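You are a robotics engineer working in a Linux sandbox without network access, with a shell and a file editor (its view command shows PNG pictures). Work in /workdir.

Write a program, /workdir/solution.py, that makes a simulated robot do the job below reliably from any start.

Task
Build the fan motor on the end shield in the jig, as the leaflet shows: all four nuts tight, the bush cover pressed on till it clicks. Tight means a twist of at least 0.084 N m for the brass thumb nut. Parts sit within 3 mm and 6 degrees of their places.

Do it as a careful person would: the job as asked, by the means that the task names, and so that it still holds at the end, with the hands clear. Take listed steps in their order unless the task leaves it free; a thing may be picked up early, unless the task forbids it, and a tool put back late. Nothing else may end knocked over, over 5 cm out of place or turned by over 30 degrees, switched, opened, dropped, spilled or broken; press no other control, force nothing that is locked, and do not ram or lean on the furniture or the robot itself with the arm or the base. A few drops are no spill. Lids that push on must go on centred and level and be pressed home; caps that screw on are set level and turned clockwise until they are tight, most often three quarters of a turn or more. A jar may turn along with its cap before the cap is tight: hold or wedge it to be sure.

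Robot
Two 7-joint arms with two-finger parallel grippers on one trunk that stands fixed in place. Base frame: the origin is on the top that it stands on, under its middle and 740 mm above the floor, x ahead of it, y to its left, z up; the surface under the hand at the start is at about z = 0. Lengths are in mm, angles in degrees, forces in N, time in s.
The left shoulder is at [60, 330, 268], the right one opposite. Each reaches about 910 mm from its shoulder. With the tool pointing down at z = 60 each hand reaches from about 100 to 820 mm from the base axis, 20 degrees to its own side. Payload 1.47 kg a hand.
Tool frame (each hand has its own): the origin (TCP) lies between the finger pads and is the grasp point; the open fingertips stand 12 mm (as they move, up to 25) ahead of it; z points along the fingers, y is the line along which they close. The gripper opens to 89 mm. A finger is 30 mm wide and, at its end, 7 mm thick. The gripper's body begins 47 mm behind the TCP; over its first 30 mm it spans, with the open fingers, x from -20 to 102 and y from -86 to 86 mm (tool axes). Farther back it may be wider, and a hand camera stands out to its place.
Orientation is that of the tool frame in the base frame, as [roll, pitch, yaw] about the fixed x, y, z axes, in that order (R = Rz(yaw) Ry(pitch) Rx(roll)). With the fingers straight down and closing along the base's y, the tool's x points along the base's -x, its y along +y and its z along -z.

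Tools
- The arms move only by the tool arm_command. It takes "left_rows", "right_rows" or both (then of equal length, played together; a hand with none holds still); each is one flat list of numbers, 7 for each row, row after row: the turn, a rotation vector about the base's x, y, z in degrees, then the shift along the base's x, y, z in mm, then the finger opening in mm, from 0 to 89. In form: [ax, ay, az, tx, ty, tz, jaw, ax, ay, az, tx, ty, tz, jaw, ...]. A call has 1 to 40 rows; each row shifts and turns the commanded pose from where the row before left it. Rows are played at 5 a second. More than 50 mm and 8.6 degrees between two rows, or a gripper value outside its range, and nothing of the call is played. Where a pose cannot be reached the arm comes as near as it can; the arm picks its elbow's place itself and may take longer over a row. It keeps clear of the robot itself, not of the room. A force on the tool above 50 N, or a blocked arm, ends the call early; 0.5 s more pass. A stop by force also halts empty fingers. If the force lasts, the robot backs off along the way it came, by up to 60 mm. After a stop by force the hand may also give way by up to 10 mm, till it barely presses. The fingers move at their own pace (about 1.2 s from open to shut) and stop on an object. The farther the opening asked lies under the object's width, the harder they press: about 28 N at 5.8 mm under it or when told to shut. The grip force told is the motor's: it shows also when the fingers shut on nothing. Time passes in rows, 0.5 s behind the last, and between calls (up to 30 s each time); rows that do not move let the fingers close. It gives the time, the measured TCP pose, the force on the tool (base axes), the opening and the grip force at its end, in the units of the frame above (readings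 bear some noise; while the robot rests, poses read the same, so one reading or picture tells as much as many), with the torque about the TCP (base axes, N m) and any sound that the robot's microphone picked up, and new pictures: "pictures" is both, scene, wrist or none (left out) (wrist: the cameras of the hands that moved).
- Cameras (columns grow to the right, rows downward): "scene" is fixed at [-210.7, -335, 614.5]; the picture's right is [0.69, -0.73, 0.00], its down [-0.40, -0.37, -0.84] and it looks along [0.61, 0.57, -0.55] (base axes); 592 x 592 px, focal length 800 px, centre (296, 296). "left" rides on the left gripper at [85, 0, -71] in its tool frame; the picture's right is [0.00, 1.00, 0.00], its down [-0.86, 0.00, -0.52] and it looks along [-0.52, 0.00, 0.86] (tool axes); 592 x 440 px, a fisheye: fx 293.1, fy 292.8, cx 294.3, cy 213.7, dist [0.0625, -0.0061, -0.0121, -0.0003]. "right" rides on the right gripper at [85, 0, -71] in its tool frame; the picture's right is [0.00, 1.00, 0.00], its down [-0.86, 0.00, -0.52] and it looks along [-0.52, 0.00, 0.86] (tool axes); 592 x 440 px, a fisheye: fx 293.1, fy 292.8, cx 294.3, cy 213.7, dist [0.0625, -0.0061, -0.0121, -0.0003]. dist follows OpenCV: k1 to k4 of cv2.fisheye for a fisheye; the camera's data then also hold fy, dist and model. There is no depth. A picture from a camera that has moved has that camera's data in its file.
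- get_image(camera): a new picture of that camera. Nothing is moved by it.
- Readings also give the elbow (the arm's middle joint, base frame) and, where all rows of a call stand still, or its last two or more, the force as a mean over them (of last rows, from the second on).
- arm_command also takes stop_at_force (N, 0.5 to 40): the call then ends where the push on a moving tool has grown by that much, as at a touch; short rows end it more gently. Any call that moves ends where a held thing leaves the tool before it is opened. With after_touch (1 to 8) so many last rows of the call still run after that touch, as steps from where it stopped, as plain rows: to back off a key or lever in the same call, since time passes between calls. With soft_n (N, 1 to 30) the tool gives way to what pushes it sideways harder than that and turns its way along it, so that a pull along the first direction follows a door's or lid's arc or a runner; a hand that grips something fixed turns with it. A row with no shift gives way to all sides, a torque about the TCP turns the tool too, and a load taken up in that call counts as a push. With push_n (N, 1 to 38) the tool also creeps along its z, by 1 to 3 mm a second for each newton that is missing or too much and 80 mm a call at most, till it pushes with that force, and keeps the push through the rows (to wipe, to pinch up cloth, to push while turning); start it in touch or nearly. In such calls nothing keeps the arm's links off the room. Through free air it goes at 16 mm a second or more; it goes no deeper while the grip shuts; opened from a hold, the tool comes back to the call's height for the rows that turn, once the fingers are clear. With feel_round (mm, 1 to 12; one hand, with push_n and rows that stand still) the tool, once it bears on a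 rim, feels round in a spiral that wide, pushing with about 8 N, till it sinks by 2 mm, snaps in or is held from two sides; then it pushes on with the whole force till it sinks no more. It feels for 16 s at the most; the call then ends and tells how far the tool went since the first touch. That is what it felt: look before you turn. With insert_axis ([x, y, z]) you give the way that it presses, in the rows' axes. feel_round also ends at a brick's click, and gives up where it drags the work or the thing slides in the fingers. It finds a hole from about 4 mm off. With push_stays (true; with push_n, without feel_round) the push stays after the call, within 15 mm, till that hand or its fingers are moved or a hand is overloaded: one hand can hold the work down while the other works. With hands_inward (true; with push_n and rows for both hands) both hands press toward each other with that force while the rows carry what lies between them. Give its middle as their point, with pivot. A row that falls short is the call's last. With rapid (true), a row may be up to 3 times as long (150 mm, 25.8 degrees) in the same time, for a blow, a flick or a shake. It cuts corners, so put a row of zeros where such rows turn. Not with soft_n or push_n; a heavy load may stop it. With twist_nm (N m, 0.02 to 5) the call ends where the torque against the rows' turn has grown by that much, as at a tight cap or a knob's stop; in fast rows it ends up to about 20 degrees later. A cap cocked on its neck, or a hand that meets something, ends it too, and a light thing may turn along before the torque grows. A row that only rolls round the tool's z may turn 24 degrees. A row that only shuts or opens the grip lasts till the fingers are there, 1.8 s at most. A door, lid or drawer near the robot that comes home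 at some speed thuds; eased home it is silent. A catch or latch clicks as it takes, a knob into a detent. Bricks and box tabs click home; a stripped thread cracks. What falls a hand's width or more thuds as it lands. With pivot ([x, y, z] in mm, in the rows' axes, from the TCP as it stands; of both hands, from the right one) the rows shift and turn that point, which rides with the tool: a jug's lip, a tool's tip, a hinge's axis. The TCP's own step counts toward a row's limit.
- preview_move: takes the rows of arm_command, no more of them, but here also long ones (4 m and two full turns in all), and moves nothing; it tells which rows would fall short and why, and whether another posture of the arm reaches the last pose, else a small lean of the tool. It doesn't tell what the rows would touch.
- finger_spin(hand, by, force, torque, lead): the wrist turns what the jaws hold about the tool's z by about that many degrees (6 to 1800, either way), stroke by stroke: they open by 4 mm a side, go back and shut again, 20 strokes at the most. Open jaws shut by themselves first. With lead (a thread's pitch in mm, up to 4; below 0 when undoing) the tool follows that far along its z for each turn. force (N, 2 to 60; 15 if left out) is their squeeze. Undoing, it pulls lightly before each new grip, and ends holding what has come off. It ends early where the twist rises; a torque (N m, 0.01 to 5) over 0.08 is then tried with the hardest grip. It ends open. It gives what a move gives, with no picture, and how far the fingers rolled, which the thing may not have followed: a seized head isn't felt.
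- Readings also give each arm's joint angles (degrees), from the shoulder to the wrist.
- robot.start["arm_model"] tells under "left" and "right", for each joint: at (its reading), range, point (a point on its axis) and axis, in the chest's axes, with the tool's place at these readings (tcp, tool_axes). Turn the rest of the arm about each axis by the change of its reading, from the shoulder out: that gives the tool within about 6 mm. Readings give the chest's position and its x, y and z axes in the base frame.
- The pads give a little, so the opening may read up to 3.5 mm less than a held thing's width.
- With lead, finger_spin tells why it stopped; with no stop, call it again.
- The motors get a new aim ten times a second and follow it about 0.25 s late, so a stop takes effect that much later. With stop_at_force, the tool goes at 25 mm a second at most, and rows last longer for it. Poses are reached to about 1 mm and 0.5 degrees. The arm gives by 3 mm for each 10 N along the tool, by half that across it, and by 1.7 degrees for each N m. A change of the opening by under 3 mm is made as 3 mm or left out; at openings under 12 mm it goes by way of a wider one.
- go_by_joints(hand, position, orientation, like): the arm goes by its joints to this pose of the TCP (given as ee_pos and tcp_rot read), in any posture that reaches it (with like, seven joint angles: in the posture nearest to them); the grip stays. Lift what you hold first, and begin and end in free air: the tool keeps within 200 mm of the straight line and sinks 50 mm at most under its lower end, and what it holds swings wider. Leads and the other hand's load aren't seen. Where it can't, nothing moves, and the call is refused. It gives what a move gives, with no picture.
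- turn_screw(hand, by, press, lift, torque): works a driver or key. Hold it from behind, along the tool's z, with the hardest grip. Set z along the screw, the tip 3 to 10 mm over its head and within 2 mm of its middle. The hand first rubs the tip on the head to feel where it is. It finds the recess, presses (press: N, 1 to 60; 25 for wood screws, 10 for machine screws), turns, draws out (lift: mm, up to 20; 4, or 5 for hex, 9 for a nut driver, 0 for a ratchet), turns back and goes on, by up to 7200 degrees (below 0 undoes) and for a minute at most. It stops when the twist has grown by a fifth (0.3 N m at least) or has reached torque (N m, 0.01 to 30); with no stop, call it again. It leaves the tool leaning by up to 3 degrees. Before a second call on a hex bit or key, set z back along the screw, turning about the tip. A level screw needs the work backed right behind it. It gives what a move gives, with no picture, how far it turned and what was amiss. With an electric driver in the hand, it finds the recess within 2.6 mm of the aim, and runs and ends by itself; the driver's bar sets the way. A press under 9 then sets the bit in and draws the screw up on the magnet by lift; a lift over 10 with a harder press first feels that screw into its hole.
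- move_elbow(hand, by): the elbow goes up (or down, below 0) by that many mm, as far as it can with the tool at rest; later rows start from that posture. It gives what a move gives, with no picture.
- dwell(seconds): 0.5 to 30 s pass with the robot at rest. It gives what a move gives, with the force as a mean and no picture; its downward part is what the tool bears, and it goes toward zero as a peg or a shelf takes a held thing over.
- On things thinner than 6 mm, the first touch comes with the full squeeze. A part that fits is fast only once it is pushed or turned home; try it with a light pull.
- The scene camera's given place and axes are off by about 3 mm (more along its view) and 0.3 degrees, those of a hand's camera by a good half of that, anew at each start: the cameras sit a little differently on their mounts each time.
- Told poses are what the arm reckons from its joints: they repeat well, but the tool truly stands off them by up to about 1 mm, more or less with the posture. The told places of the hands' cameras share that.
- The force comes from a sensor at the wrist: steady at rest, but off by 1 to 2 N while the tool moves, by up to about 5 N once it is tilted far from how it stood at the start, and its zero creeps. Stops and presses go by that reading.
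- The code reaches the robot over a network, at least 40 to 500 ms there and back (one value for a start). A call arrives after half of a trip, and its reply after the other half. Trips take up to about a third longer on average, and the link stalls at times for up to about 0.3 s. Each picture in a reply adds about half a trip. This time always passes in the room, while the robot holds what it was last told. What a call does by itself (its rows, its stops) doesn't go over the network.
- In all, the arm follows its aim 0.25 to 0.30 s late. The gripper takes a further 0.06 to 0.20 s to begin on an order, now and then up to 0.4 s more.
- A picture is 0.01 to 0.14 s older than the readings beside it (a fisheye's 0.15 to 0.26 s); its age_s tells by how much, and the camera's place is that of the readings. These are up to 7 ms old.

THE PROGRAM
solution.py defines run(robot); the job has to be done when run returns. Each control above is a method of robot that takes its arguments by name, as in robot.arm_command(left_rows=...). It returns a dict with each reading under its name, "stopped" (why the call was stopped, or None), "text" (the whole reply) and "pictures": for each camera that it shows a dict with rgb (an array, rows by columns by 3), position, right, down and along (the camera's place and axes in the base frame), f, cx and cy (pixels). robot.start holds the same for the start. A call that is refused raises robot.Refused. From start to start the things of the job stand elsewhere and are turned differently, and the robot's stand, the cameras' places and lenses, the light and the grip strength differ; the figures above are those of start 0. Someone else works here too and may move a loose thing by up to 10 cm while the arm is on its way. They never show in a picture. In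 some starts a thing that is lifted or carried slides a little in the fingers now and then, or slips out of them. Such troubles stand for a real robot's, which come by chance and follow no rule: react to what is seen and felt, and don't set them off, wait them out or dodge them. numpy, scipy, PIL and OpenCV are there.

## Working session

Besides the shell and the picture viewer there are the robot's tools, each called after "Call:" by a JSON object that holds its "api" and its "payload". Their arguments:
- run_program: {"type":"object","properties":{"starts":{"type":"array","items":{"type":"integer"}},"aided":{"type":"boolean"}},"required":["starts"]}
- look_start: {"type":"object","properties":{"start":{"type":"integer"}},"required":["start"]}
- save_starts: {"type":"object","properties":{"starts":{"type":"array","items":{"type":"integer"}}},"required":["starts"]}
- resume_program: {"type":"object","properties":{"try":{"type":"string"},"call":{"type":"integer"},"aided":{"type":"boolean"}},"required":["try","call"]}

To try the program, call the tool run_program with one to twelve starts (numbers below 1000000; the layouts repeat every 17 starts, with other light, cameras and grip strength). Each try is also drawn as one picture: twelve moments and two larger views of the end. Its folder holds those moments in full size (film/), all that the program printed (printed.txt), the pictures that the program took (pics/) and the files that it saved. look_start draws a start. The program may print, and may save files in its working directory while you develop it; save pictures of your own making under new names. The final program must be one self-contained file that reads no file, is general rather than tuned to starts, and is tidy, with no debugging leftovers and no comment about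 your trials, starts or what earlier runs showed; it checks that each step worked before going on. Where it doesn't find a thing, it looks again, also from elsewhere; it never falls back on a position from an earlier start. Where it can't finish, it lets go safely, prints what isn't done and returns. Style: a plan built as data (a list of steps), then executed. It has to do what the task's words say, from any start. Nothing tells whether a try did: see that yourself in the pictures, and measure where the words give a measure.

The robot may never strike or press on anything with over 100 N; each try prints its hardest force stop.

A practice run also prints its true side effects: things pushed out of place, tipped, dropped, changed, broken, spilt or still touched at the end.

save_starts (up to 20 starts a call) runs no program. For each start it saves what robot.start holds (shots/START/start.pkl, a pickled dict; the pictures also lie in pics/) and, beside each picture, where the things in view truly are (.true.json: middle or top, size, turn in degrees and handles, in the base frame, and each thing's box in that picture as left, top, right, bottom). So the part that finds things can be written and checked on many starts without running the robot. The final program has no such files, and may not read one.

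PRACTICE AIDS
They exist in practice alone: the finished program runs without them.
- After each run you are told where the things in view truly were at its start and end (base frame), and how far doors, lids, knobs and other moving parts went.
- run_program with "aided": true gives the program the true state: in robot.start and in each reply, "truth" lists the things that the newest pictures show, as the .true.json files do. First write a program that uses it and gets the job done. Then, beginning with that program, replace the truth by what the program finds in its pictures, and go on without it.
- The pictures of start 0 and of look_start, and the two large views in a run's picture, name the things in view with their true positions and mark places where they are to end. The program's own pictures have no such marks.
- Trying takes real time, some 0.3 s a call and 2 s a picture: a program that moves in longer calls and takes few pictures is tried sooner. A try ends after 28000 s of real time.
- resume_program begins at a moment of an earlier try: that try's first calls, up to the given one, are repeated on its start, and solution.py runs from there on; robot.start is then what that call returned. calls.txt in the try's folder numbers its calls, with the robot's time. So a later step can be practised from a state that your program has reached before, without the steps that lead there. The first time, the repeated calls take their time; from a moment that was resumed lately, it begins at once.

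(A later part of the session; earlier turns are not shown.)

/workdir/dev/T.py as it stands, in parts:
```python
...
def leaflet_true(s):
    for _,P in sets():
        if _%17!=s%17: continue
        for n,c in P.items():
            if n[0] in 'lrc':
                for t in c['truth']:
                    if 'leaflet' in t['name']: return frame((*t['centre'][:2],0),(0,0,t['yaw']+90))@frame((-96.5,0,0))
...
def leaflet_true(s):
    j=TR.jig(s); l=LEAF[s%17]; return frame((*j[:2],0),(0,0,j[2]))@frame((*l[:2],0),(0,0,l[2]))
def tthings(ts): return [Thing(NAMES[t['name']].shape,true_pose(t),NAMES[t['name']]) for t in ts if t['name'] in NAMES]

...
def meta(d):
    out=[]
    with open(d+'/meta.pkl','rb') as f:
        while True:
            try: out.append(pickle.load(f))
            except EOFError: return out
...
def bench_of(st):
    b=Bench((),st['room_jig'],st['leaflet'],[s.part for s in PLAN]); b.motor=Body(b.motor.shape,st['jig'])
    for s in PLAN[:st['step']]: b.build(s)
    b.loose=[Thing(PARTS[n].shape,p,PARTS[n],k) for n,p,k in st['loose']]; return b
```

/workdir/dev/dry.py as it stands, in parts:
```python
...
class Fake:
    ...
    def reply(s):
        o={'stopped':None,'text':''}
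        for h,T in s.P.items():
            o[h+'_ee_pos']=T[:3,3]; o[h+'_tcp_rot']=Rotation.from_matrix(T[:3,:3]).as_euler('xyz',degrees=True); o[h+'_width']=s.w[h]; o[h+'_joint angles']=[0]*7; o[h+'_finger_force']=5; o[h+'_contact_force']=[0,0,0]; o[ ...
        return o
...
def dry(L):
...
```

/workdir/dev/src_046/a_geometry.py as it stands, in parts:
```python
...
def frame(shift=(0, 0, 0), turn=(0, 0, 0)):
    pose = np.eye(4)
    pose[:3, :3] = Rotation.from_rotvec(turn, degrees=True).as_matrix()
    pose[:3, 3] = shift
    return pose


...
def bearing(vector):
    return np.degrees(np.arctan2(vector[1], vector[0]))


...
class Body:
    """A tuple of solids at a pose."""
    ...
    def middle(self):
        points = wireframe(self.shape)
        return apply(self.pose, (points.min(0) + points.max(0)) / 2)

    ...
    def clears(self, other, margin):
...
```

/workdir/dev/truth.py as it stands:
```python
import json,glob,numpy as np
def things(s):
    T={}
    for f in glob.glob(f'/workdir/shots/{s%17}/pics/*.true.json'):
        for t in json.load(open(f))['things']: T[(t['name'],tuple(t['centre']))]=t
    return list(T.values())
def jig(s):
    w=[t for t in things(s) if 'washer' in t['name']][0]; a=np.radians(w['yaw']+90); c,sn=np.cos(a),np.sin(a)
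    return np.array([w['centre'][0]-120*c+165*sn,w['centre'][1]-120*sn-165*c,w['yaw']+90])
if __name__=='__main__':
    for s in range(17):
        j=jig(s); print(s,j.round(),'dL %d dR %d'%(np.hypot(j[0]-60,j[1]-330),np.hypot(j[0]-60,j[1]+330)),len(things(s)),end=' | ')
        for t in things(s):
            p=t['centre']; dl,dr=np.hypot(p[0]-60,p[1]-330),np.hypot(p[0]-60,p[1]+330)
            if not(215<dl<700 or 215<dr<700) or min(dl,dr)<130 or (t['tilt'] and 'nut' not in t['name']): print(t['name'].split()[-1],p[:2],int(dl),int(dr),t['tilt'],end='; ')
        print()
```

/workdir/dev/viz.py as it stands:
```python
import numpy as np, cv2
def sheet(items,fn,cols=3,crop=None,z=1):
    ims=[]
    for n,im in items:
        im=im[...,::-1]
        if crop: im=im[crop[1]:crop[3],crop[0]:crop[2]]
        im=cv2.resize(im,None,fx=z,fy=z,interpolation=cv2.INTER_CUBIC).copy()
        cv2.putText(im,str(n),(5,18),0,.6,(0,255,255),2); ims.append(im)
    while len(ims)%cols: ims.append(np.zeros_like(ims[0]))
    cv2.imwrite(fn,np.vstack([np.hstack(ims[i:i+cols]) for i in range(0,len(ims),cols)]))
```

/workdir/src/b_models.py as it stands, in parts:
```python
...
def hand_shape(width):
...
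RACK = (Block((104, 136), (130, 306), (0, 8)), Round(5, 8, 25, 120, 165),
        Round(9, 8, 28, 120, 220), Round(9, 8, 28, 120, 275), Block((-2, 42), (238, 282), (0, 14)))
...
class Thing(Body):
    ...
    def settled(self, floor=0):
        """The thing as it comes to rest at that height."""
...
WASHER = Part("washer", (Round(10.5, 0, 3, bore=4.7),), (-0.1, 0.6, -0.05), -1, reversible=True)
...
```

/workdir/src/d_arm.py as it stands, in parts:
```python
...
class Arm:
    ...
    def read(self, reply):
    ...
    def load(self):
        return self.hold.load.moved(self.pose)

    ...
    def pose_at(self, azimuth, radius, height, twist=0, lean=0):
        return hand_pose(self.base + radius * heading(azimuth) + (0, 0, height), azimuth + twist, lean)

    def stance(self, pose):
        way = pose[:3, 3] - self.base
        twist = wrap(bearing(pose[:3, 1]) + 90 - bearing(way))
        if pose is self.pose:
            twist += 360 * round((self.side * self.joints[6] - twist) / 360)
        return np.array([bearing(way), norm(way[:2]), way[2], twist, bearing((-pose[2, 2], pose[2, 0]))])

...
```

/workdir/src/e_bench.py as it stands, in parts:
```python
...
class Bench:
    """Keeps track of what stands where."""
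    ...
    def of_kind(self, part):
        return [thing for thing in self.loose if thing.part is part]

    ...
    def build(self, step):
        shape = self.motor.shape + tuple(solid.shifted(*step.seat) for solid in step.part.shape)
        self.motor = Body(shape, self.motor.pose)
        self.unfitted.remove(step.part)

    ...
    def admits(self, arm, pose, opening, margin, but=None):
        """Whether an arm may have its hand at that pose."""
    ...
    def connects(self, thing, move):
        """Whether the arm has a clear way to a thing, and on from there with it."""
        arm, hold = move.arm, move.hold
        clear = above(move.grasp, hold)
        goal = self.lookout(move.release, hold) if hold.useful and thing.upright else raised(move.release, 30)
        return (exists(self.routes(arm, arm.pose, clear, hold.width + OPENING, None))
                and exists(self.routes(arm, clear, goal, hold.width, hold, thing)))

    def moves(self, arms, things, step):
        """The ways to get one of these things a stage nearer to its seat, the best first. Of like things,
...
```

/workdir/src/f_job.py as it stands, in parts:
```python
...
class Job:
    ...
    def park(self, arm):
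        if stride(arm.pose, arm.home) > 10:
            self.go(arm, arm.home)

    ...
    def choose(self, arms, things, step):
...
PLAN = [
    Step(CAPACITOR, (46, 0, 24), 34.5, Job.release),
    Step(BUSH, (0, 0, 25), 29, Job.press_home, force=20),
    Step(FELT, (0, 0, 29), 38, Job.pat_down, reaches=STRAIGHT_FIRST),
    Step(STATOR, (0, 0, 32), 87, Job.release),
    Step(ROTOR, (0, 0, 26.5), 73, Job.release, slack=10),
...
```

```bash
cd /workdir; for s in 0 5 12; do echo "=== $s"; awk '/^PROBE 6 bar/{f=1} f{print} /^RESULT bar washer/{f=0}' runs/048_start$s/log.txt | awk '/FELL/{g=1} g{print}' | grep -v "go_by_joints\|preview\|j88" | cut -c1-180 | head -32; done; for s in 3 10; do echo "=== felt $s"; awk '/^PROBE 2 bar/{f=1} f{print} /^RESULT bar felt/{f=0}' runs/048_start$s/log.txt | awk '/FELL/{g=1} g{print}' | grep -v "go_by_joints\|preview\|j88" | cut -c1-180 | head -22; done
```

```text
=== 0
 FELL washer jig[119. 247.  10.] tilt 0
 LEDGE washer@[418.3 510.7   9.5] ax[0.0, 0.0, 1.0] yaw-0
  . 183 346s l 1r j33 [189.8 555.  339.7] F [ 0.3  0.4 -0.6] w 32.8 0.0 e-1/7
  . 188 354s l 2r j33 picture=wrist [418.8 510.9  65.6] F [ 0.2  0.6 -0.3] w 32.8 0.1 e6/2
 INSPECT washer@[418.3 510.7   9.5] ax[0.0, 0.0, 1.0] yaw-0 -> washer@[418.5 511.1   9.5] ax[0.0, 0.0, 1.0] yaw0 score 0.61 TRUE [419.0, 511.0, 10.0] yaw 44.0 tilt 0 z [8.0, 11.0]
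 TAKE l SHIFT washer@[418.5 511.1   9.5] ax[0.0, 0.0, 1.0] yaw0 [ 27. 402.  35.  63.  -0.] > [ 30. 520.  27.   0.   0.]
  . 190 359s l 8r j33 stop_at=5 [418.6 511.2  34.3] F [ 0.2  0.5 -0.4] w 32.8 0.1 e6/5
  . 191 361s l 5r j33 stop_at=3 [419.  511.7  32. ] F [0.6 0.6 0.3] w 32.8 0.1 e6/5
  . 192 362s l 1r j33 [418.3 511.4  32.8] F [ 0.3  0.3 -0.3] w 32.8 0.0 e6/5
  . 193 364s l 1r j0 [418.4 511.4  33.2] F [0.  0.7 0.5] w 20.4 28.3 e6/5
  . 194 365s l 3r j0 [418.4 511.4  33.2] F [0.2 0.8 0.6] w 20.4 27.6 e6/5
  . 195 367s l 5r j0 [418.2 511.2  66. ] F [ 0.3  0.7 -0.9] w 20.4 28.0 e6/2
  . 197 369s l 1r j0 [418.1 511.2  85. ] F [ 0.2  0.9 -0.4] w 20.4 28.5 e6/1
  . 199 373s l 1r j0 [510.3 590.3  57.3] F [0.4 0.6 0. ] w 20.4 27.4 e-1/-1
  . 200 375s l 5r j0 stop_at=4 [509.8 589.7  34.6] F [ 0.7  0.5 -0.2] w 20.4 27.6 e-1/-2
  . 201 379s l 16r j0 stop_at=2 [510.9 589.7  25.4] F [0.5 0.5 0.1] w 20.4 27.6 e-1/-2 TOUCH
  . 202 381s l 1r j33 [510.8 589.7  25.3] F [ 0.3  0.4 -0.4] w 32.4 0.0 e-1/-2
  . 203 383s l 6r j33 [510.4 589.6  70. ] F [ 0.3  0.6 -0.7] w 32.4 0.1 e-1/-2
  . 205 385s l 1r j33 [510.  589.3  60. ] F [ 0.5  0.5 -0.2] w 32.4 0.0 e-1/-3
  . 206 386s l 1r j33 [510.1 589.6  57.5] F [ 0.4  0.7 -0.4] w 32.4 0.0 e-1/-3
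  . 207 387s l 2r j33 picture=wrist [510.2 589.6  57.8] F [ 0.4  0.8 -0.4] w 32.4 0.0 e-1/-2
 INSPECT washer@[510.7 589.5   1.5] ax[-0.0, -0.0, 1.0] yaw-60 -> washer@[509.7 589.3   1.5] ax[-0.0, -0.0, 1.0] yaw-60 score 1.02 TRUE [510.0, 589.0, 2.0] yaw -16.0 tilt 0 z [0.0,
 TAKE l use washer@[509.7 589.3   1.5] ax[-0.0, -0.0, 1.0] yaw-60 [ 30. 519.  27.  -0.   0.] > [-15. 249. 104.  15.   0.]
  . 209 391s l 1r j33 [509.2 590.4  59.9] F [ 0.3  0.7 -0.7] w 32.4 0.1 e-1/-2
  . 210 392s l 1r j33 [508.9 589.6  57.5] F [ 0.3  0.4 -0.4] w 32.4 0.1 e-1/-2
  . 211 394s l 8r j33 stop_at=5 [509.1 589.9  26.6] F [ 0.4  0.8 -0.1] w 32.4 0.1 e-1/-3
  . 212 396s l 5r j33 stop_at=3 [509.2 589.8  24.8] F [0.4 0.4 0.1] w 32.4 0.1 e-1/-2 TOUCH
  . 213 398s l 1r j33 [509.1 589.8  25.9] F [ 0.5  0.4 -0.3] w 32.4 0.0 e-1/-2
  . 214 400s l 1r j0 [509.5 590.   27.3] F [0.3 0.5 0.3] w 0.0 22.6 e-1/-2 stopped in row 1 (left hand): the held thing left the tool; the commanded pose is now the measured one
  . 215 402s l 3r j0 [509.7 590.1  27.3] F [ 0.3  0.7 -0.2] w 0.0 22.5 e-1/-2
  . 216 403s l 1r j33 [509.7 590.2  27.7] F [0.3 0.5 0.7] w 32.8 0.1 e-1/-3
  . 217 405s l 4r j33 [509.9 589.1  58. ] F [ 0.4  0.7 -0.4] w 32.8 0.1 e-1/-3
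=== 5
 FELL washer jig[115. 250.  10.] tilt 0
 LEDGE washer@[586.6 280.4   9.5] ax[0.0, 0.0, 1.0] yaw0
  . 557 753s l 1r j33 [190.1 555.3 339.6] F [-0.4  0.9  0.1] w 33.1 0.0 e-1/6
  . 562 758s l 2r j33 picture=wrist [586.7 279.8  66.3] F [-0.6  0.8  0. ] w 33.1 0.1 e-0/-1
 INSPECT washer@[586.6 280.4   9.5] ax[0.0, 0.0, 1.0] yaw0 -> washer@[586.4 280.9   9.5] ax[0.0, 0.0, 1.0] yaw0 score 0.59 TRUE [586.0, 282.0, 10.0] yaw -119.0 tilt 0 z [8.0, 11.0]
 TAKE l SHIFT washer@[586.4 280.9   9.5] ax[0.0, 0.0, 1.0] yaw0 [ -5. 529.  35.  35.   0.] > [ -2. 360.  27.   0.   0.]
  . 564 762s l 8r j33 stop_at=5 [586.6 281.   34.8] F [-0.7  0.7 -0.1] w 33.1 0.1 e-0/-0
  . 565 764s l 5r j33 stop_at=3 [586.3 280.7  33.1] F [-1.2  1.   0.7] w 33.1 0.1 e-0/-0 TOUCH
  . 566 765s l 1r j33 [586.4 280.6  33.7] F [-0.7  0.7  0. ] w 33.1 0.0 e-0/-0
  . 567 766s l 1r j0 [586.4 280.6  33.7] F [-0.7  0.8  0. ] w 20.9 28.0 e-0/-0
  . 568 768s l 3r j0 [586.4 280.6  33.7] F [-0.7  0.8  0. ] w 20.9 27.7 e-0/-0
  . 569 769s l 4r j0 [586.6 281.6  65.5] F [-0.8  1.2  0.2] w 20.9 28.0 e-1/-1
  . 573 772s l 1r j0 [419.6 317.1  57.3] F [-0.8  1.1  0.1] w 20.9 27.6 e2/-1
  . 574 774s l 5r j0 stop_at=4 [420.1 317.   35.5] F [-1.   1.   0.2] w 20.9 28.3 e2/0
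  . 575 778s l 16r j0 stop_at=2 [420.3 317.1  25.8] F [-1.   1.2  0.5] w 20.9 28.6 e2/1 TOUCH
  . 576 779s l 1r j33 [420.3 317.1  25.7] F [-1.   1.2  0.2] w 32.8 0.1 e2/1
  . 577 781s l 6r j33 [420.1 317.2  70.8] F [-0.5  0.9  0.1] w 32.8 0.1 e2/-1
  . 579 782s l 1r j33 [420.  317.   60.2] F [-1.2  0.8  0. ] w 32.8 0.0 e2/-1
  . 580 783s l 1r j33 [419.9 317.   58. ] F [-0.6  0.9  0. ] w 32.8 0.0 e2/-0
  . 581 784s l 2r j33 picture=wrist [419.9 317.   58.2] F [-0.7  0.7 -0.1] w 32.8 0.1 e2/-0
 INSPECT washer@[420.5 317.    1.5] ax[0.0, 0.0, 1.0] yaw-92 -> washer@[420.4 316.9   1.5] ax[0.0, 0.0, 1.0] yaw-92 score 1.01 TRUE [420.0, 317.0, 2.0] yaw -151.0 tilt 0 z [0.0, 3.
 TAKE l use washer@[420.4 316.9   1.5] ax[0.0, 0.0, 1.0] yaw-92 [ -2. 361.  27.   0.  -0.] > [-28. 304. 104. -17.   0.]
  . 583 786s l 1r j33 [419.9 316.8  60.2] F [-1.1  1.1  0.1] w 32.8 0.1 e2/-0
  . 584 787s l 1r j33 [420.2 316.8  58.1] F [-0.9  1.3  0. ] w 32.8 0.0 e2/-0
  . 585 790s l 8r j33 stop_at=5 [419.8 316.6  26.9] F [-0.9  1.  -0.1] w 32.8 0.0 e2/1
  . 586 791s l 5r j33 stop_at=3 [419.6 316.8  25. ] F [-0.9  1.  -0.3] w 32.8 0.1 e2/1 TOUCH
  . 587 792s l 1r j33 [419.5 316.8  26. ] F [-1.1  1.4 -0.3] w 32.8 0.1 e2/1
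  . 588 793s l 1r j0 [419.7 316.7  26.2] F [-1.1  1.1  1. ] w 20.9 28.2 e2/1
  . 589 794s l 3r j0 [419.7 316.7  26.3] F [-0.9  1.2  1.1] w 20.9 28.0 e2/1
  . 590 796s l 4r j0 [420.2 316.8  57.5] F [-0.7  1.3  0. ] w 20.9 28.2 e2/-0
  . 591 797s l 2r j0 picture=wrist [420.3 316.8  57.8] F [-0.7  1.3  0. ] w 20.9 27.4 e2/-0
RESULT bar washer jig[115. 250.  10.] tilt 0 => HELD tilt 0 off [0. 0. 0.] []
=== 12
 FELL washer jig[123. 184.  10.] tilt 0
 LEDGE washer@[423.1 247.4   9.5] ax[0.0, 0.0, 1.0] yaw-0
  . 180 333s l 1r j33 [244.9 513.7 340.2] F [-0.2  0.   0. ] w 33.2 0.0 e-1/6
  . 185 340s l 2r j33 picture=wrist [422.7 247.9  66.4] F [-0.3  0.   0.2] w 33.2 0.1 e6/-0
 INSPECT washer@[423.1 247.4   9.5] ax[0.0, 0.0, 1.0] yaw-0 -> washer@[422.8 248.3   9.5] ax[0.0, 0.0, 1.0] yaw-0 score 0.61 TRUE [423.0, 248.0, 10.0] yaw -75.0 tilt 0 z [8.0, 11.0
 TAKE l SHIFT washer@[422.8 248.3   9.5] ax[0.0, 0.0, 1.0] yaw-0 [-13. 372.  35. -62.  -0.] > [ -2. 480.  27.   0.   0.]
  . 187 344s l 8r j33 stop_at=5 [422.3 248.3  35. ] F [-0.3  0.1  0.3] w 33.2 0.0 e6/3
  . 188 346s l 5r j33 stop_at=3 [422.6 248.1  32.4] F [-0.4  0.   0.7] w 33.2 0.0 e6/3 TOUCH
  . 189 347s l 1r j33 [422.8 248.1  33.7] F [-0.2  0.1  0.3] w 33.2 0.0 e6/3
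  . 190 349s l 1r j0 [419.5 247.4  33.4] F [-6.5 -1.1  3.4] w 20.8 27.5 e6/3
  . 191 351s l 3r j0 [419.5 247.4  33.4] F [-6.5 -1.   3.4] w 20.8 28.3 e6/3
  . 192 352s l 5r j0 [426.1 249.   66.1] F [-0.4  0.1  0.2] w 20.8 27.5 e6/-0
  . 195 356s l 1r j0 [539.1 313.4  57.1] F [-0.1  0.2  0.4] w 20.8 28.1 e-0/-0
  . 196 358s l 5r j0 stop_at=4 [539.2 313.7  35.1] F [-0.1  0.1  0.2] w 20.8 27.8 e-0/-0
  . 197 362s l 16r j0 stop_at=2 [539.4 313.3  25.6] F [-0.4  0.1  0.8] w 20.8 27.6 e-0/-1 TOUCH
  . 198 364s l 1r j33 [539.5 313.3  25.5] F [-0.2  0.1  0.5] w 32.8 0.1 e-0/-1
  . 199 366s l 6r j33 [539.1 313.2  70.4] F [-0.1  0.2  0.2] w 32.8 0.1 e-0/-1
  . 201 368s l 1r j33 [538.7 313.4  60.4] F [-0.2  0.2  0.3] w 32.8 0.0 e-0/0
  . 202 369s l 1r j33 [538.9 313.4  58.1] F [-0.2  0.1  0.4] w 32.8 0.0 e-0/-0
  . 203 370s l 2r j33 picture=wrist [538.8 313.4  58.1] F [-0.3  0.1  0.4] w 32.8 0.1 e-0/-0
 INSPECT washer@[539.2 313.2   1.5] ax[0.0, 0.0, 1.0] yaw-92 -> washer@[539.5 313.    1.5] ax[0.0, 0.0, 1.0] yaw-92 score 0.91 TRUE [541.0, 313.0, 2.0] yaw -2.0 tilt 0 z [0.0, 3.0]
 TAKE l use washer@[539.5 313.    1.5] ax[0.0, 0.0, 1.0] yaw-92 [ -2. 480.  27.  -0.   0.] > [-48. 358. 104. -42.   0.]
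  . 205 373s l 1r j33 [538.7 313.3  59.9] F [-0.1  0.1  0.5] w 32.8 0.1 e-0/0
  . 206 374s l 1r j33 [538.9 313.5  57.8] F [-0.1  0.   0.5] w 32.8 0.0 e-0/-1
  . 207 377s l 8r j33 stop_at=5 [539.  313.3  26.5] F [-0.2  0.1  0.5] w 32.8 0.0 e-0/-0
  . 208 379s l 5r j33 stop_at=3 [538.9 313.3  24.8] F [-0.3  0.1  1. ] w 32.8 0.1 e-0/0 TOUCH
  . 209 380s l 1r j33 [539.1 313.3  25.9] F [-0.2  0.1  0.4] w 32.8 0.0 e-0/0
  . 210 381s l 1r j0 [539.3 313.3  26. ] F [-0.2  0.1  0.7] w 20.8 28.3 e-0/0
  . 211 383s l 3r j0 [539.3 313.3  26.1] F [-0.1  0.   0.8] w 20.8 27.9 e-0/0
  . 212 384s l 5r j0 [539.8 313.2  46.8] F [-0.4  0.1  0.2] w 0.0 22.5 e0/-0 stopped in row 4 (left hand): the held thing left the tool; the commanded pose is now the measured one
 TROUBLE the washer has slipped
  . 222 399s l 1r j33 [389.6 306.5 280.2] F [-0.3  0.   0.6] w 32.8 0.0 e6/-21
=== felt 3
 FELL felt ring jig[118. 186.  11.] tilt 0
 LEDGE felt ring@[369.7 399.9  11. ] ax[0.0, 0.0, 1.0] yaw-0
  . 229 325s l 1r j39 [190.5 555.1 340.2] F [ 0.   0.  -0.2] w 39.2 0.0 e-1/7
  . 233 329s l 1r j39 [369.2 399.5  68.9] F [-0.3  0.  -0.2] w 39.2 0.2 e1/-1
  . 234 330s l 2r j39 picture=wrist [369.4 399.4  69.3] F [-0.2  0.  -0.2] w 39.2 0.0 e1/-1
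 INSPECT felt ring@[369.7 399.9  11. ] ax[0.0, 0.0, 1.0] yaw-0 -> felt ring@[369.4 399.9  11. ] ax[0.0, 0.0, 1.0] yaw-0 score 0.80 TRUE [369.0, 400.0, 11.0] yaw -2.0 tilt 0 z [8.0,
 TAKE l SHIFT felt ring@[369.4 399.9  11. ] ax[0.0, 0.0, 1.0] yaw-0 [ 13. 317.  35.  77.  -0.] > [ 46. 360.  27.  -0.   0.]
  . 236 334s l 9r j39 stop_at=5 [370.1 399.7  35.2] F [-0.3 -0.2  0.1] w 39.2 0.0 e1/0
  . 237 336s l 1r j25 [370.  399.7  35.2] F [-0.1  0.   0.4] w 25.1 2.3 e1/0
  . 238 337s l 3r j25 [370.  399.7  35.2] F [-0.3  0.1  0.6] w 25.1 2.3 e1/0
  . 239 339s l 5r j25 [369.5 399.8  68.9] F [-0.2 -0.3 -0.3] w 25.1 2.7 e1/-1
  . 241 340s l 2r j25 [370.  399.7 110.3] F [ 0.   0.  -0.6] w 25.1 2.4 e1/-1
  . 243 343s l 2r j25 [309.9 588.6  56.3] F [-0.3  0.  -0.3] w 25.1 2.2 e-2/-0
  . 244 345s l 5r j25 stop_at=4 [310.7 588.8  35.6] F [-0.3  0.1  0. ] w 25.1 2.8 e-3/-1
  . 245 348s l 16r j25 stop_at=2 [310.5 588.4  27.1] F [-0.4 -0.2 -0.1] w 25.1 2.2 e-3/-1 TOUCH
  . 246 350s l 1r j39 [310.5 588.4  27.1] F [-0.3 -0.1 -0.3] w 39.2 0.1 e-3/-1
  . 247 351s l 6r j39 [310.4 588.4  72.1] F [-0.2  0.  -0.2] w 39.2 0.1 e-3/2
  . 249 352s l 1r j39 [310.8 588.9  61.4] F [-0.2  0.  -0.3] w 39.2 0.3 e-3/1
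  . 250 353s l 2r j39 picture=wrist [310.6 588.7  61. ] F [-0.2 -0.3 -0.2] w 39.2 0.0 e-3/1
 INSPECT felt ring@[310.7 588.5   3. ] ax[0.0, 0.0, 1.0] yaw-44 -> felt ring@[310.6 589.1   3. ] ax[0.0, 0.0, 1.0] yaw-44 score 0.82 TRUE [311.0, 589.0, 3.0] yaw -46.0 tilt 0 z [0.
 TAKE l use felt ring@[310.6 589.1   3. ] ax[0.0, 0.0, 1.0] yaw-44 [ 46. 360.  27.   0.  -0.] > [-31. 223.  56.  31.   0.]
  . 252 358s l 9r j39 stop_at=5 [310.5 589.3  26.6] F [-0.3  0.1 -0.7] w 39.2 0.0 e-3/-1
=== felt 10
 FELL felt ring jig[119. 186.  11.] tilt 0
 LEDGE felt ring@[367.9 300.2  11. ] ax[0.0, 0.0, 1.0] yaw-0
  . 187 282s l 1r j39 [190.7 555.4 340.2] F [ 0.5 -0.1 -0.3] w 38.4 0.1 e-1/7
  . 192 287s l 2r j39 picture=wrist [368.2 300.6  69.1] F [ 0.1  0.  -0.4] w 38.4 0.1 e0/-0
 INSPECT felt ring@[367.9 300.2  11. ] ax[0.0, 0.0, 1.0] yaw-0 -> felt ring@[368.2 300.2  11. ] ax[0.0, 0.0, 1.0] yaw0 score 0.69 TRUE [369.0, 300.0, 11.0] yaw -151.0 tilt 0 z [8.0
 TAKE l SHIFT felt ring@[368.2 300.2  11. ] ax[0.0, 0.0, 1.0] yaw0 [ -6. 310.  35. -54.   0.] > [ 14. 440.  27.   0.   0.]
  . 194 291s l 9r j39 stop_at=5 [368.5 300.7  35. ] F [ 0.3 -0.2 -0.3] w 38.4 0.0 e0/-1
  . 195 292s l 1r j25 [364.8 301.2  33.6] F [-5.6  0.8  0.7] w 26.0 3.2 e0/-1
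  . 196 294s l 3r j25 [364.8 301.2  33.6] F [-5.5  0.8  0.8] w 26.0 3.6 e0/-1
  . 197 295s l 5r j25 [371.1 299.5  63.2] F [ 0.4  0.1 -0.3] w 24.3 0.2 e0/-0 stopped in row 5 (left hand): the held thing left the tool; the commanded pose is now the measured one
 TROUBLE the felt ring has slipped
  . 420 570s l 1r j39 [189.9 555.  339.6] F [0.4 0.2 0.2] w 38.4 0.1 e-1/6
  . 425 575s l 2r j39 picture=wrist [368.5 300.   68.7] F [0.3 0.2 0.3] w 38.4 0.1 e-0/-0
 INSPECT felt ring@[368.7 299.9  11. ] ax[0.0, 0.0, 1.0] yaw-0 -> felt ring@[368.5 300.4  11. ] ax[0.0, 0.0, 1.0] yaw0 score 0.76 TRUE [369.0, 300.0, 11.0] yaw -154.0 tilt 0 z [8.0
 TAKE l SHIFT felt ring@[368.5 300.4  11. ] ax[0.0, 0.0, 1.0] yaw0 [ -5. 310.  35. -70.   0.] > [ 14. 440.  27.   0.   0.]
  . 427 579s l 9r j39 stop_at=5 [368.2 300.9  34.4] F [ 0.  -0.1  0.2] w 38.4 0.1 e-0/0
  . 428 580s l 1r j25 [368.9 300.5  34.4] F [ 0.1 -0.1  0.3] w 25.3 0.8 e-0/1
  . 429 582s l 3r j25 [368.9 300.5  34.4] F [ 0.3 -0.2  0.3] w 25.3 0.8 e-0/1
  . 430 583s l 5r j25 [368.8 300.7  68.6] F [ 0.3  0.1 -0.1] w 25.3 0.6 e-0/1
  . 432 585s l 3r j25 [368.7 300.6 159.9] F [ 0.  -0.4  0.4] w 25.3 1.1 e-1/1
  . 434 588s l 3r j25 [486.4 436.6  56.3] F [ 0.  -0.3  0.2] w 25.3 1.9 e-2/-2
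  . 435 590s l 5r j25 stop_at=4 [487.1 436.7  34.6] F [0.3 0.2 0.2] w 25.3 1.7 e-2/-3
```

```bash
cd /workdir; ls runs/048_start14/pics | head -60 | tr '\n' ' '; sed -n 1,60p dev/T.py
```

```text
000_left.json 000_left.png 000_right.json 000_right.png 000_scene.json 000_scene.png 008_left.json 008_left.png 010_left.json 010_left.png 013_right.json 013_right.png 015_right.json 015_right.png 031_left.json 031_left.png 038_left.json 038_left.png 043_left.json 043_left.png 047_left.json 047_left.png 057_right.json 057_right.png 065_right.json 065_right.png 070_right.json 070_right.png 074_right.json 074_right.png 090_left.json 090_left.png 101_left.json 101_left.png 125_left.json 125_left.png 129_left.json 129_left.png 143_left.json 143_left.png 144_scene.json 144_scene.png 150_left.json 150_left.png 154_left.json 154_left.png 159_left.json 159_left.png 168_right.json 168_right.png 173_right.json 173_right.png 177_right.json 177_right.png 190_left.json 190_left.png 195_left.json 195_left.png 199_left.json 199_left.png import sys,pickle,glob,os,time; sys.path.insert(0,'/workdir/dev')
for f in sorted(glob.glob('/workdir/src/*.py')): exec(compile(open(f).read(),f,'exec'))
from viz import sheet
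import truth as TR
np.set_printoptions(precision=2,suppress=True,linewidth=200)
NAMES={'bronze bush':BUSH,'wound stator':STATOR,'cage rotor':ROTOR,'blue spacer':SPACER,'front end shield':FRONT_SHIELD,'white shaft collar':COLLAR,'box capacitor':CAPACITOR,'brass thumb nut':NUT,'black bush cover':COVER,'felt oil ring':FELT,'red fibre washer':WASHER}
def true_pose(t):
    p=NAMES[t['name']]; h=t['size'][2]
    if t['tilt']>45: return frame(t['centre'],(0,0,t['yaw']+((90 if t['centre'][:2]==[404,268] else -90) if p is ROTOR else 0)))@frame(turn=(0,-90,0))@frame((0,0,-h/2))
    return frame((*t['centre'][:2],t['foot_top_z'][0]),(0,0,t['yaw']+(90 if p is CAPACITOR else 0)))
def sets():
    for d in sorted(glob.glob('/workdir/runs/01[03]_start*')): yield int(d.split('start')[1]),pickle.load(open(d+'/P.pkl','rb'))
def mk(c,mount=None): return View(c,c['tool'],c['w'],CAMERA if mount is None else mount)
def overlay(v,bodies,size=300,pad=10,col=((0,255,255),(255,0,255)),blockers=()):
    uv=[v.project(p[v.shows(p,blockers)]) for p in (b.outline(v.eye)[0] for b in bodies)]; a=np.vstack(uv)
    if not len(a): return np.zeros((size,size,3),np.uint8)
    lo,hi=a.min(0)-pad,a.max(0)+pad; c=(lo+hi)/2; h=max(hi-lo)/2; k=size/(2*h); A=np.array([[k,0,-k*(c[0]-h)],[0,k,-k*(c[1]-h)]])
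    im=cv2.warpAffine(v.rgb,A,(size,size),flags=cv2.INTER_CUBIC); im=(255*(np.clip(im,0,255)/255.)**.7).astype(np.uint8)
    for i,u in enumerate(uv):
        for p in u: cv2.circle(im,tuple(np.round((A@[*p,1])*16).astype(int)),10,col[i%len(col)],-1,cv2.LINE_AA,4)
    return im
def leaflet_true(s):
    for _,P in sets():
        if _%17!=s%17: continue
        for n,c in P.items():
            if n[0] in 'lrc':
                for t in c['truth']:
                    if 'leaflet' in t['name']: return frame((*t['centre'][:2],0),(0,0,t['yaw']+90))@frame((-96.5,0,0))
def known_true(s,P):
    J=P['J']; K=[Body(ROBOT,np.eye(4)),Body(JIG+REAR_SHIELD+RACK+WALLS+BEYOND_BENCH,J)]
    K+=[Body(p.shape,J@frame((120,y,20))) for p,y in ((WASHER,165),(FELT,220),(FELT,275))]
    L=leaflet_true(s)
    return K+([Body(LEAFLET,L)] if L is not None else [Body(LEAFLET,J@frame((190,0,0)))])

def calibrated():
    if os.path.exists('/workdir/dev/cal.pkl'): C=pickle.load(open('/workdir/dev/cal.pkl','rb'))
    else:
        C={}
        for s,P in sets():
            for h in ('left','right'):
                vs=[mk(c) for n,c in P.items() if n[0]==h[0]]
                sh=np.median([-(inv(v.tool)@v.fit(Body(pad_shape(v.width),v.tool),(1.5,1.5,1.5,0,0,0),axes=v.tool)[0].pose)[:3,3] for v in vs],0)
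                M=frame(sh)@CAMERA
                cs=[mk(c,M) for n,c in P.items() if n[0]=='c' and c['hand']==h and c['of']['name']=='jig']
                z=np.mean([v.fit(Body(JIG+REAR_SHIELD,P['J']),(2,2,2,0,0,1),[v.hand])[0].pose[2,3] for v in cs]) if cs else -.5
                C[s,h]=(M,z)
        pickle.dump(C,open('/workdir/dev/cal.pkl','wb'))
    for s,P in sets():
        V={}
        for n,c in P.items():
            if n[0] in 'lrc':
                M,z=C[s,c['hand']]; V[n]=View(c,raised(c['tool'],-z),c['w'],M); V[n].truth=[t for t in c['truth'] if t['name'] in NAMES]; V[n].of=c.get('of')
        yield s,P,V
W=[CAPACITOR,BUSH,BUSH,STATOR,ROTOR,SPACER,FRONT_SHIELD,NUT,NUT,NUT,NUT,COVER,COLLAR]
LEAF={0:(225,-8,-3),1:(223,52,-2),2:(220,-20,0),3:(223,-4,-1),4:(177,-36,-6),5:(217,-32,4),6:(205,94,0),7:(216,59,-4),8:(235,12,0),9:(202,-4,-2),10:(226,-8,3),11:(225,-28,2),12:(235,-88,1),13:(210,-76,-2),14:(207,8,1),15:(222,56,4),16:(219,20,-2)}
def leaflet_true(s):
    j=TR.jig(s); l=LEAF[s%17]; return frame((*j[:2],0),(0,0,j[2]))@frame((*l[:2],0),(0,0,l[2]))
def tthings(ts): return [Thing(NAMES[t['name']].shape,true_pose(t),NAMES[t['name']]) for t in ts if t['name'] in NAMES]

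import hashlib
```

```bash
cd /workdir; python3 - <<'E'
import glob,json,cv2,numpy as np
fs=sorted(glob.glob('runs/048_start14/pics/*_left.png'))
print([f[-12:-9] for f in fs])
sel=[f for f in fs if 185<int(f[-12:-9])<275][:6]
ims=[cv2.imread(f) for f in sel]
for im,f in zip(ims,sel): cv2.putText(im,f[-12:-4],(5,20),0,.7,(0,255,255),2)
while len(ims)<6: ims.append(ims[0]*0)
cv2.imwrite('dev/a.png',np.vstack([np.hstack(ims[:3]),np.hstack(ims[3:])]))
E
```

```text
['000', '008', '010', '031', '038', '043', '047', '090', '101', '125', '129', '143', '150', '154', '159', '190', '195', '199', '233', '251', '261', '268', '282', '288', '291', '294', '320', '323', '326', '357', '374', '381', '386', '395', '403', '407', '422', '427', '430', '433', '458', '461', '464', '495', '512', '519']
```

View /workdir/dev/a.png

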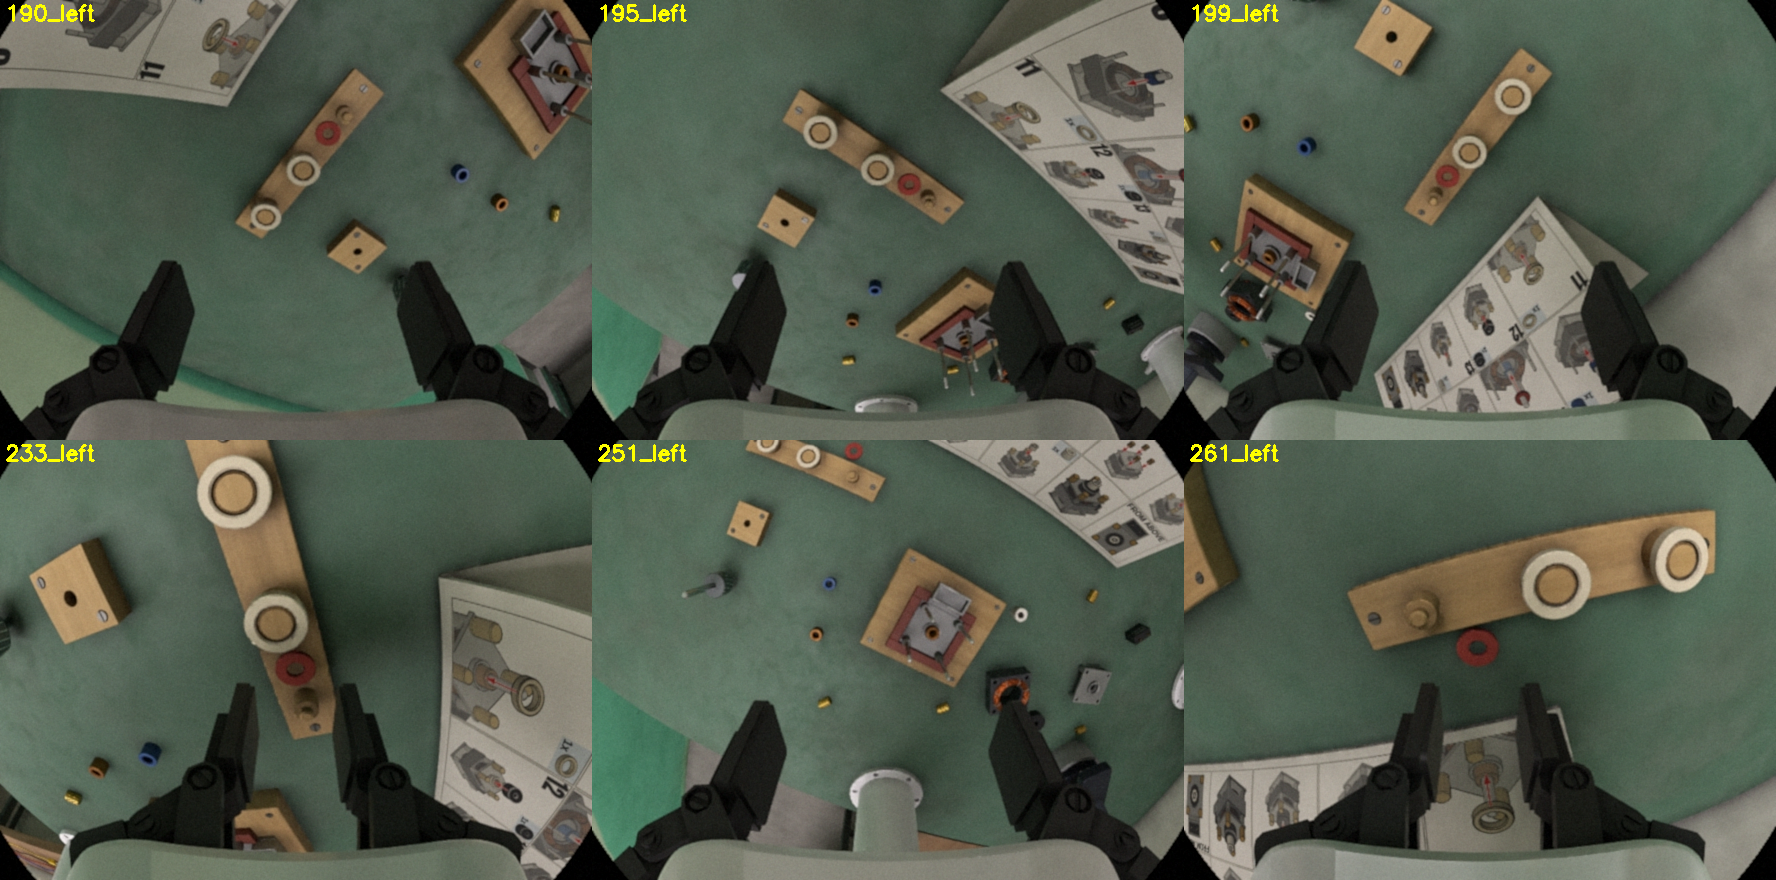

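```bash
cd /workdir/dev; cp -r ../src src_048; (for L in $(seq 0 16); do echo $L; done | xargs -P 8 -n 1 env V=1 python3 dry.py > /dev/null 2>&1 &) ; nproc; cat > t60.py <<'E'
import sys; sys.argv=sys.argv[:1]
exec(open('/workdir/dev/dry.py').read())
def setup(L, upto):
    r=Fake(); job=r.job=Job(r); j=TR.jig(L); J=frame((*j[:2],0),(0,0,j[2]))
    b=job.bench=Bench(job.arms,J,leaflet_true(L),[s.part for s in PLAN])
    b.loose+=[t.settled() for t in tthings(TR.things(L)) if not t.on_post]
    for st in PLAN[:upto]:
        b.loose.remove(b.of_kind(st.part)[0]); b.build(st)
    for a in job.arms:
        a.home=next(p for p in [a.pose_at(az*a.side,260,340) for az in range(60,-46,-15)] if b.admits(a,p,88,40)); job.park(a)
    return job,b,J
if __name__=='__main__' and not os.environ.get('LIB'):
  for L in (14,0,3,10):
    job,b,J=setup(L,6); b.loose.remove(b.of_kind(WASHER)[0])
    for p,fl in [((119,186),8),((150,181),0),((147,170),0),((155,165),0),((165,165),0),((93,165),0),((88,150),0),((120,118),0),((120,143),8)]:
        t=Thing(WASHER.shape,J@frame((*p,fl)),WASHER,floor=fl); b.loose.append(t); t0=time.time()
        try:
            _,m=job.choose(job.arms,[t],PLAN[6]); hand=Body(hand_shape(round(m.hold.width)),m.grasp)
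            o=f"{m.arm.name} useful {m.hold.useful} {m.arm.stance(m.grasp).round()} closed-clear {[k for k in (0,1,2) if hand.clears(Body(RACK[1:4],J),k)]}"
        except Trouble as e: o=f'!! {e} n={len(list(islice(b.moves(job.arms,[t],PLAN[6]),50)))}'
        b.loose.remove(t); print(L,p,o,'%.0fs'%(time.time()-t0),flush=True)
E
pkill -f dry.py; pkill xargs; timeout 500 python3 t60.py
```

```text
2
14 (119, 186) left useful False [-11. 493.  35.  41.   0.] closed-clear [0, 1] 0s
14 (150, 181) left useful False [-14. 524.  27. 134.   0.] closed-clear [0, 1, 2] 1s
14 (147, 170) left useful False [-15. 515.  29. -30.  10.] closed-clear [0, 1, 2] 1s
14 (155, 165) left useful False [-16. 517.  27. 136.   0.] closed-clear [0, 1, 2] 0s
14 (165, 165) left useful True [-16. 522.  27. 121.   0.] closed-clear [0, 1, 2] 0s
14 (93, 165) left useful False [-11. 451.  27. -34.   0.] closed-clear [0, 1, 2] 0s
14 (88, 150) left useful False [-12. 444.  27. -33.   0.] closed-clear [0, 1, 2] 0s
14 (120, 118) left useful False [ -19.  458.   27. -116.    0.] closed-clear [0, 1, 2] 1s
14 (120, 143) left useful False [-16. 472.  35.  46.   0.] closed-clear [0, 1, 2] 0s
0 (119, 186) left useful False [ 18. 379.  35.  57.   0.] closed-clear [0, 1] 0s
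0 (150, 181) left useful False [ 16. 411.  27. -16.   0.] closed-clear [0, 1, 2] 0s
0 (147, 170) left useful False [ 15. 411.  27. -15.   0.] closed-clear [0, 1, 2] 0s
0 (155, 165) left useful True [ 14. 407.  27. -14.   0.] closed-clear [0, 1, 2] 0s
0 (165, 165) left useful True [ 14. 417.  27.   1.   0.] closed-clear [0, 1, 2] 0s
0 (93, 165) left useful False [ 17. 337.  27. -17.   0.] closed-clear [0, 1, 2] 0s
0 (88, 150) left useful False [ 15. 334.  27. -15.   0.] closed-clear [0, 1, 2] 0s
0 (120, 118) left useful False [  7. 363.  27. -97.   0.] closed-clear [0, 1, 2] 0s
0 (120, 143) left useful False [ 12. 368.  35.  63.   0.] closed-clear [0, 1, 2] 0s
3 (119, 186) left useful False [ 13. 317.  35.  62.   0.] closed-clear [0, 1] 0s
3 (150, 181) left useful False [ 11. 351.  27. -11.   0.] closed-clear [0, 1, 2] 0s
3 (147, 170) left useful False [  9. 352.  27.  -9.   0.] closed-clear [0, 1, 2] 0s
3 (155, 165) left useful True [  8. 348.  27.  -8.   0.] closed-clear [0, 1, 2] 0s
3 (165, 165) left useful True [  8. 358.  27.  82.   0.] closed-clear [0, 1, 2] 0s
3 (93, 165) left useful False [ 10. 277.  27. -10.   0.] closed-clear [0, 1, 2] 0s
3 (88, 150) left useful False [  7. 275.  27.  -7.   0.] closed-clear [0, 1, 2] 0s
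3 (120, 118) !! the washer is out of reach n=0 1s
3 (120, 143) left useful False [  5. 311.  35.  70.   0.] closed-clear [0, 1, 2] 0s
10 (119, 186) left useful False [ -6. 310.  35. -54.   0.] closed-clear [] 0s
10 (150, 181) right useful False [ 61. 715.  29. 119. -10.] closed-clear [0, 1, 2] 1s
10 (147, 170) right useful False [ 61. 704.  29. 119. -10.] closed-clear [0, 1, 2] 1s
10 (155, 165) right useful True [ 60. 700.  27. 120.   0.] closed-clear [0, 1, 2] 1s
10 (165, 165) left useful True [ -8. 359.  27. -82.   0.] closed-clear [0, 1, 2] 0s
10 (93, 165) right useful False [ 66. 667.  27. 114.   0.] closed-clear [0, 1, 2] 1s
10 (88, 150) right useful False [ 65. 654.  27. 115.   0.] closed-clear [0, 1, 2] 1s
10 (120, 118) left useful False [-18. 327.  27. -72.   0.] closed-clear [0, 1, 2] 0s
10 (120, 143) left useful False [-13. 318.  35. -62.   0.] closed-clear [0, 1, 2] 0s
```

```bash
cd /workdir; awk '/did not close on the washer/{f=1} f{print} /^RESULT bar washer/{exit}' runs/048_start14/log.txt | cut -c1-260 | head -40; cd dev; sed -n 60,90p T.py
```

```text
 TROUBLE the fingers did not close on the washer
  . 212 302s l 1r j88 [543.2 233.6  65.5] F [0.2 0.1 0. ] w 87.9 0.0 e-0/-0
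  . 214 304s l go_by_joints [486.8 227.3 136.8] F [ 0.4  0.2 -0.2] w 87.9 0.1 e2/1
  . 215 305s l go_by_joints [429.7 225.5 208.1] F [0.4 0.2 0.3] w 87.9 0.0 e3/-4
  . 216 306s l go_by_joints [374.4 227.8 280.2] F [ 0.6  0.1 -0.3] w 87.9 0.0 e0/0
  . 217 307s l 2r j88 [373.7 228.1 279.6] F [0.  0.2 0. ] w 87.9 0.1 e0/-1
  . 218 308s l 2r j88 picture=wrist [373.8 228.1 279.7] F [ 0.1  0.2 -0.1] w 87.9 0.2 e0/-1
  . 221 311s l 1r j33 [373.7 228.1 279.6] F [0.  0.2 0.2] w 32.5 0.0 e0/-1
  . 223 312s l 2r j33 [374.1 228.5 280.1] F [ 0.2  0.2 -0.2] w 32.5 0.1 e0/-0
  . 224 314s l go_by_joints [438.7 215.3 206.2] F [0.  0.3 0.5] w 32.5 0.1 e2/-2
  . 225 315s l go_by_joints [504.3 205.6 132.8] F [ 0.2 -0.3  0.1] w 32.5 0.0 e3/1
  . 226 317s l go_by_joints [569.4 198.2  59.6] F [-0.2  0.3  0. ] w 32.5 0.0 e0/0
  . 227 318s l 1r j33 [569.3 198.3  58.5] F [0.  0.  0.3] w 32.5 0.0 e0/0
  . 228 319s l 2r j33 picture=wrist [569.3 198.3  58.6] F [0.  0.1 0.4] w 32.5 0.0 e0/0
 INSPECT washer@[564.3 207.3   1.5] ax[0.0, 0.0, 1.0] yaw-0 -> washer@[562.6 208.    1.5] ax[0.0, 0.0, 1.0] yaw-0 score 0.76 TRUE [563.0, 208.0, 2.0] yaw 163.0 tilt 0 z [0.0, 3.0]
 TROUBLE the washer is out of reach
 TROUBLE the washer is out of reach
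RESULT bar washer jig[119. 186.  10.] tilt 0 => FAILED gave up ['the fingers did not close on the washer', 'the washer is out of reach', 'the washer is out of reach']
import hashlib
PARTS={p.name:p for p in NAMES.values()}
def meta(d):
    out=[]
    with open(d+'/meta.pkl','rb') as f:
        while True:
            try: out.append(pickle.load(f))
            except EOFError: return out
def shots(d):
    ims={}
    for f in glob.glob(d+'/pics/*.png'):
        im=np.ascontiguousarray(cv2.imread(f)[...,::-1]); ims[hashlib.md5(im.tobytes()).hexdigest()]=im
    out=[]
    for m in meta(d):
        if m['kind']=='shot' and m['md5'] in ims:
            m['cam']['rgb']=ims[m['md5']]; m['view']=View(m['cam'],m['tool'],m['w'],m['mount']); out.append(m)
    return out
def bench_of(st):
    b=Bench((),st['room_jig'],st['leaflet'],[s.part for s in PLAN]); b.motor=Body(b.motor.shape,st['jig'])
    for s in PLAN[:st['step']]: b.build(s)
    b.loose=[Thing(PARTS[n].shape,p,PARTS[n],k) for n,p,k in st['loose']]; return b
```

```bash
cd /workdir/dev; cat > t61.py <<'E'
import os; os.environ['LIB']='1'
exec(open('/workdir/dev/t60.py').read())
ms=[m for m in meta('/workdir/runs/048_start14') if m['kind']=='shot' and m['n']==228]; m=ms[0]; st=m['state']
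r=Fake(); job=r.job=Job(r); b=job.bench=bench_of(dict(st,step=0)); b.arms=job.arms; b.build(PLAN[1])
for a,h in zip(job.arms,st['homes']): a.home=h; r.P[a.name]=h
r.P['left']=m['tool']; r.w['left']=32.5
for a in job.arms: a.read(r.reply())
J=st['room_jig']; print('leaflet',(inv(J)@st['leaflet'])[:3,3],bearing((inv(J)@st['leaflet'])[:3,0]), job.left.stance(job.left.pose))
old=b.of_kind(WASHER); print([t.middle for t in old]); b.loose=[t for t in b.loose if t not in old]
for xy in ((564.3,207.3),(562.6,208)):
    t=Thing(WASHER.shape,frame((*xy,0)),WASHER); b.loose.append(t)
    for th,mv in islice(b.moves(job.arms,[t],PLAN[6]),8): print(xy,mv.arm.name,mv.arm.stance(mv.grasp).round(),mv.hold.load.middle.round(),b.connects(th,mv))
    b.loose.remove(t)
E
python3 t61.py
```

```text
leaflet [202.72   7.93   0.  ] 2.000000000000003 [-14.5  526.05  58.6  134.4    0.2 ]
[array([564.27, 207.28,   1.5 ])]
(564.3, 207.3) left [-15. 526.  27. 135.   0.] [10.  0. 26.] True
(564.3, 207.3) left [-15. 526.  27. 135.   0.] [10.  0. 26.] True
(564.3, 207.3) left [-15. 526.  27. 135.   0.] [10.  0. 26.] True
(564.3, 207.3) left [-15. 526.  27. 135.   0.] [10.  0. 26.] True
(564.3, 207.3) left [-14. 524.  29. 134. -10.] [12.  0. 26.] True
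(564.3, 207.3) left [-14. 524.  29. 134. -10.] [12.  0. 26.] True
(564.3, 207.3) left [-14. 524.  29. 134. -10.] [12.  0. 26.] True
(564.3, 207.3) left [-14. 524.  29. 134. -10.] [12.  0. 26.] True
```

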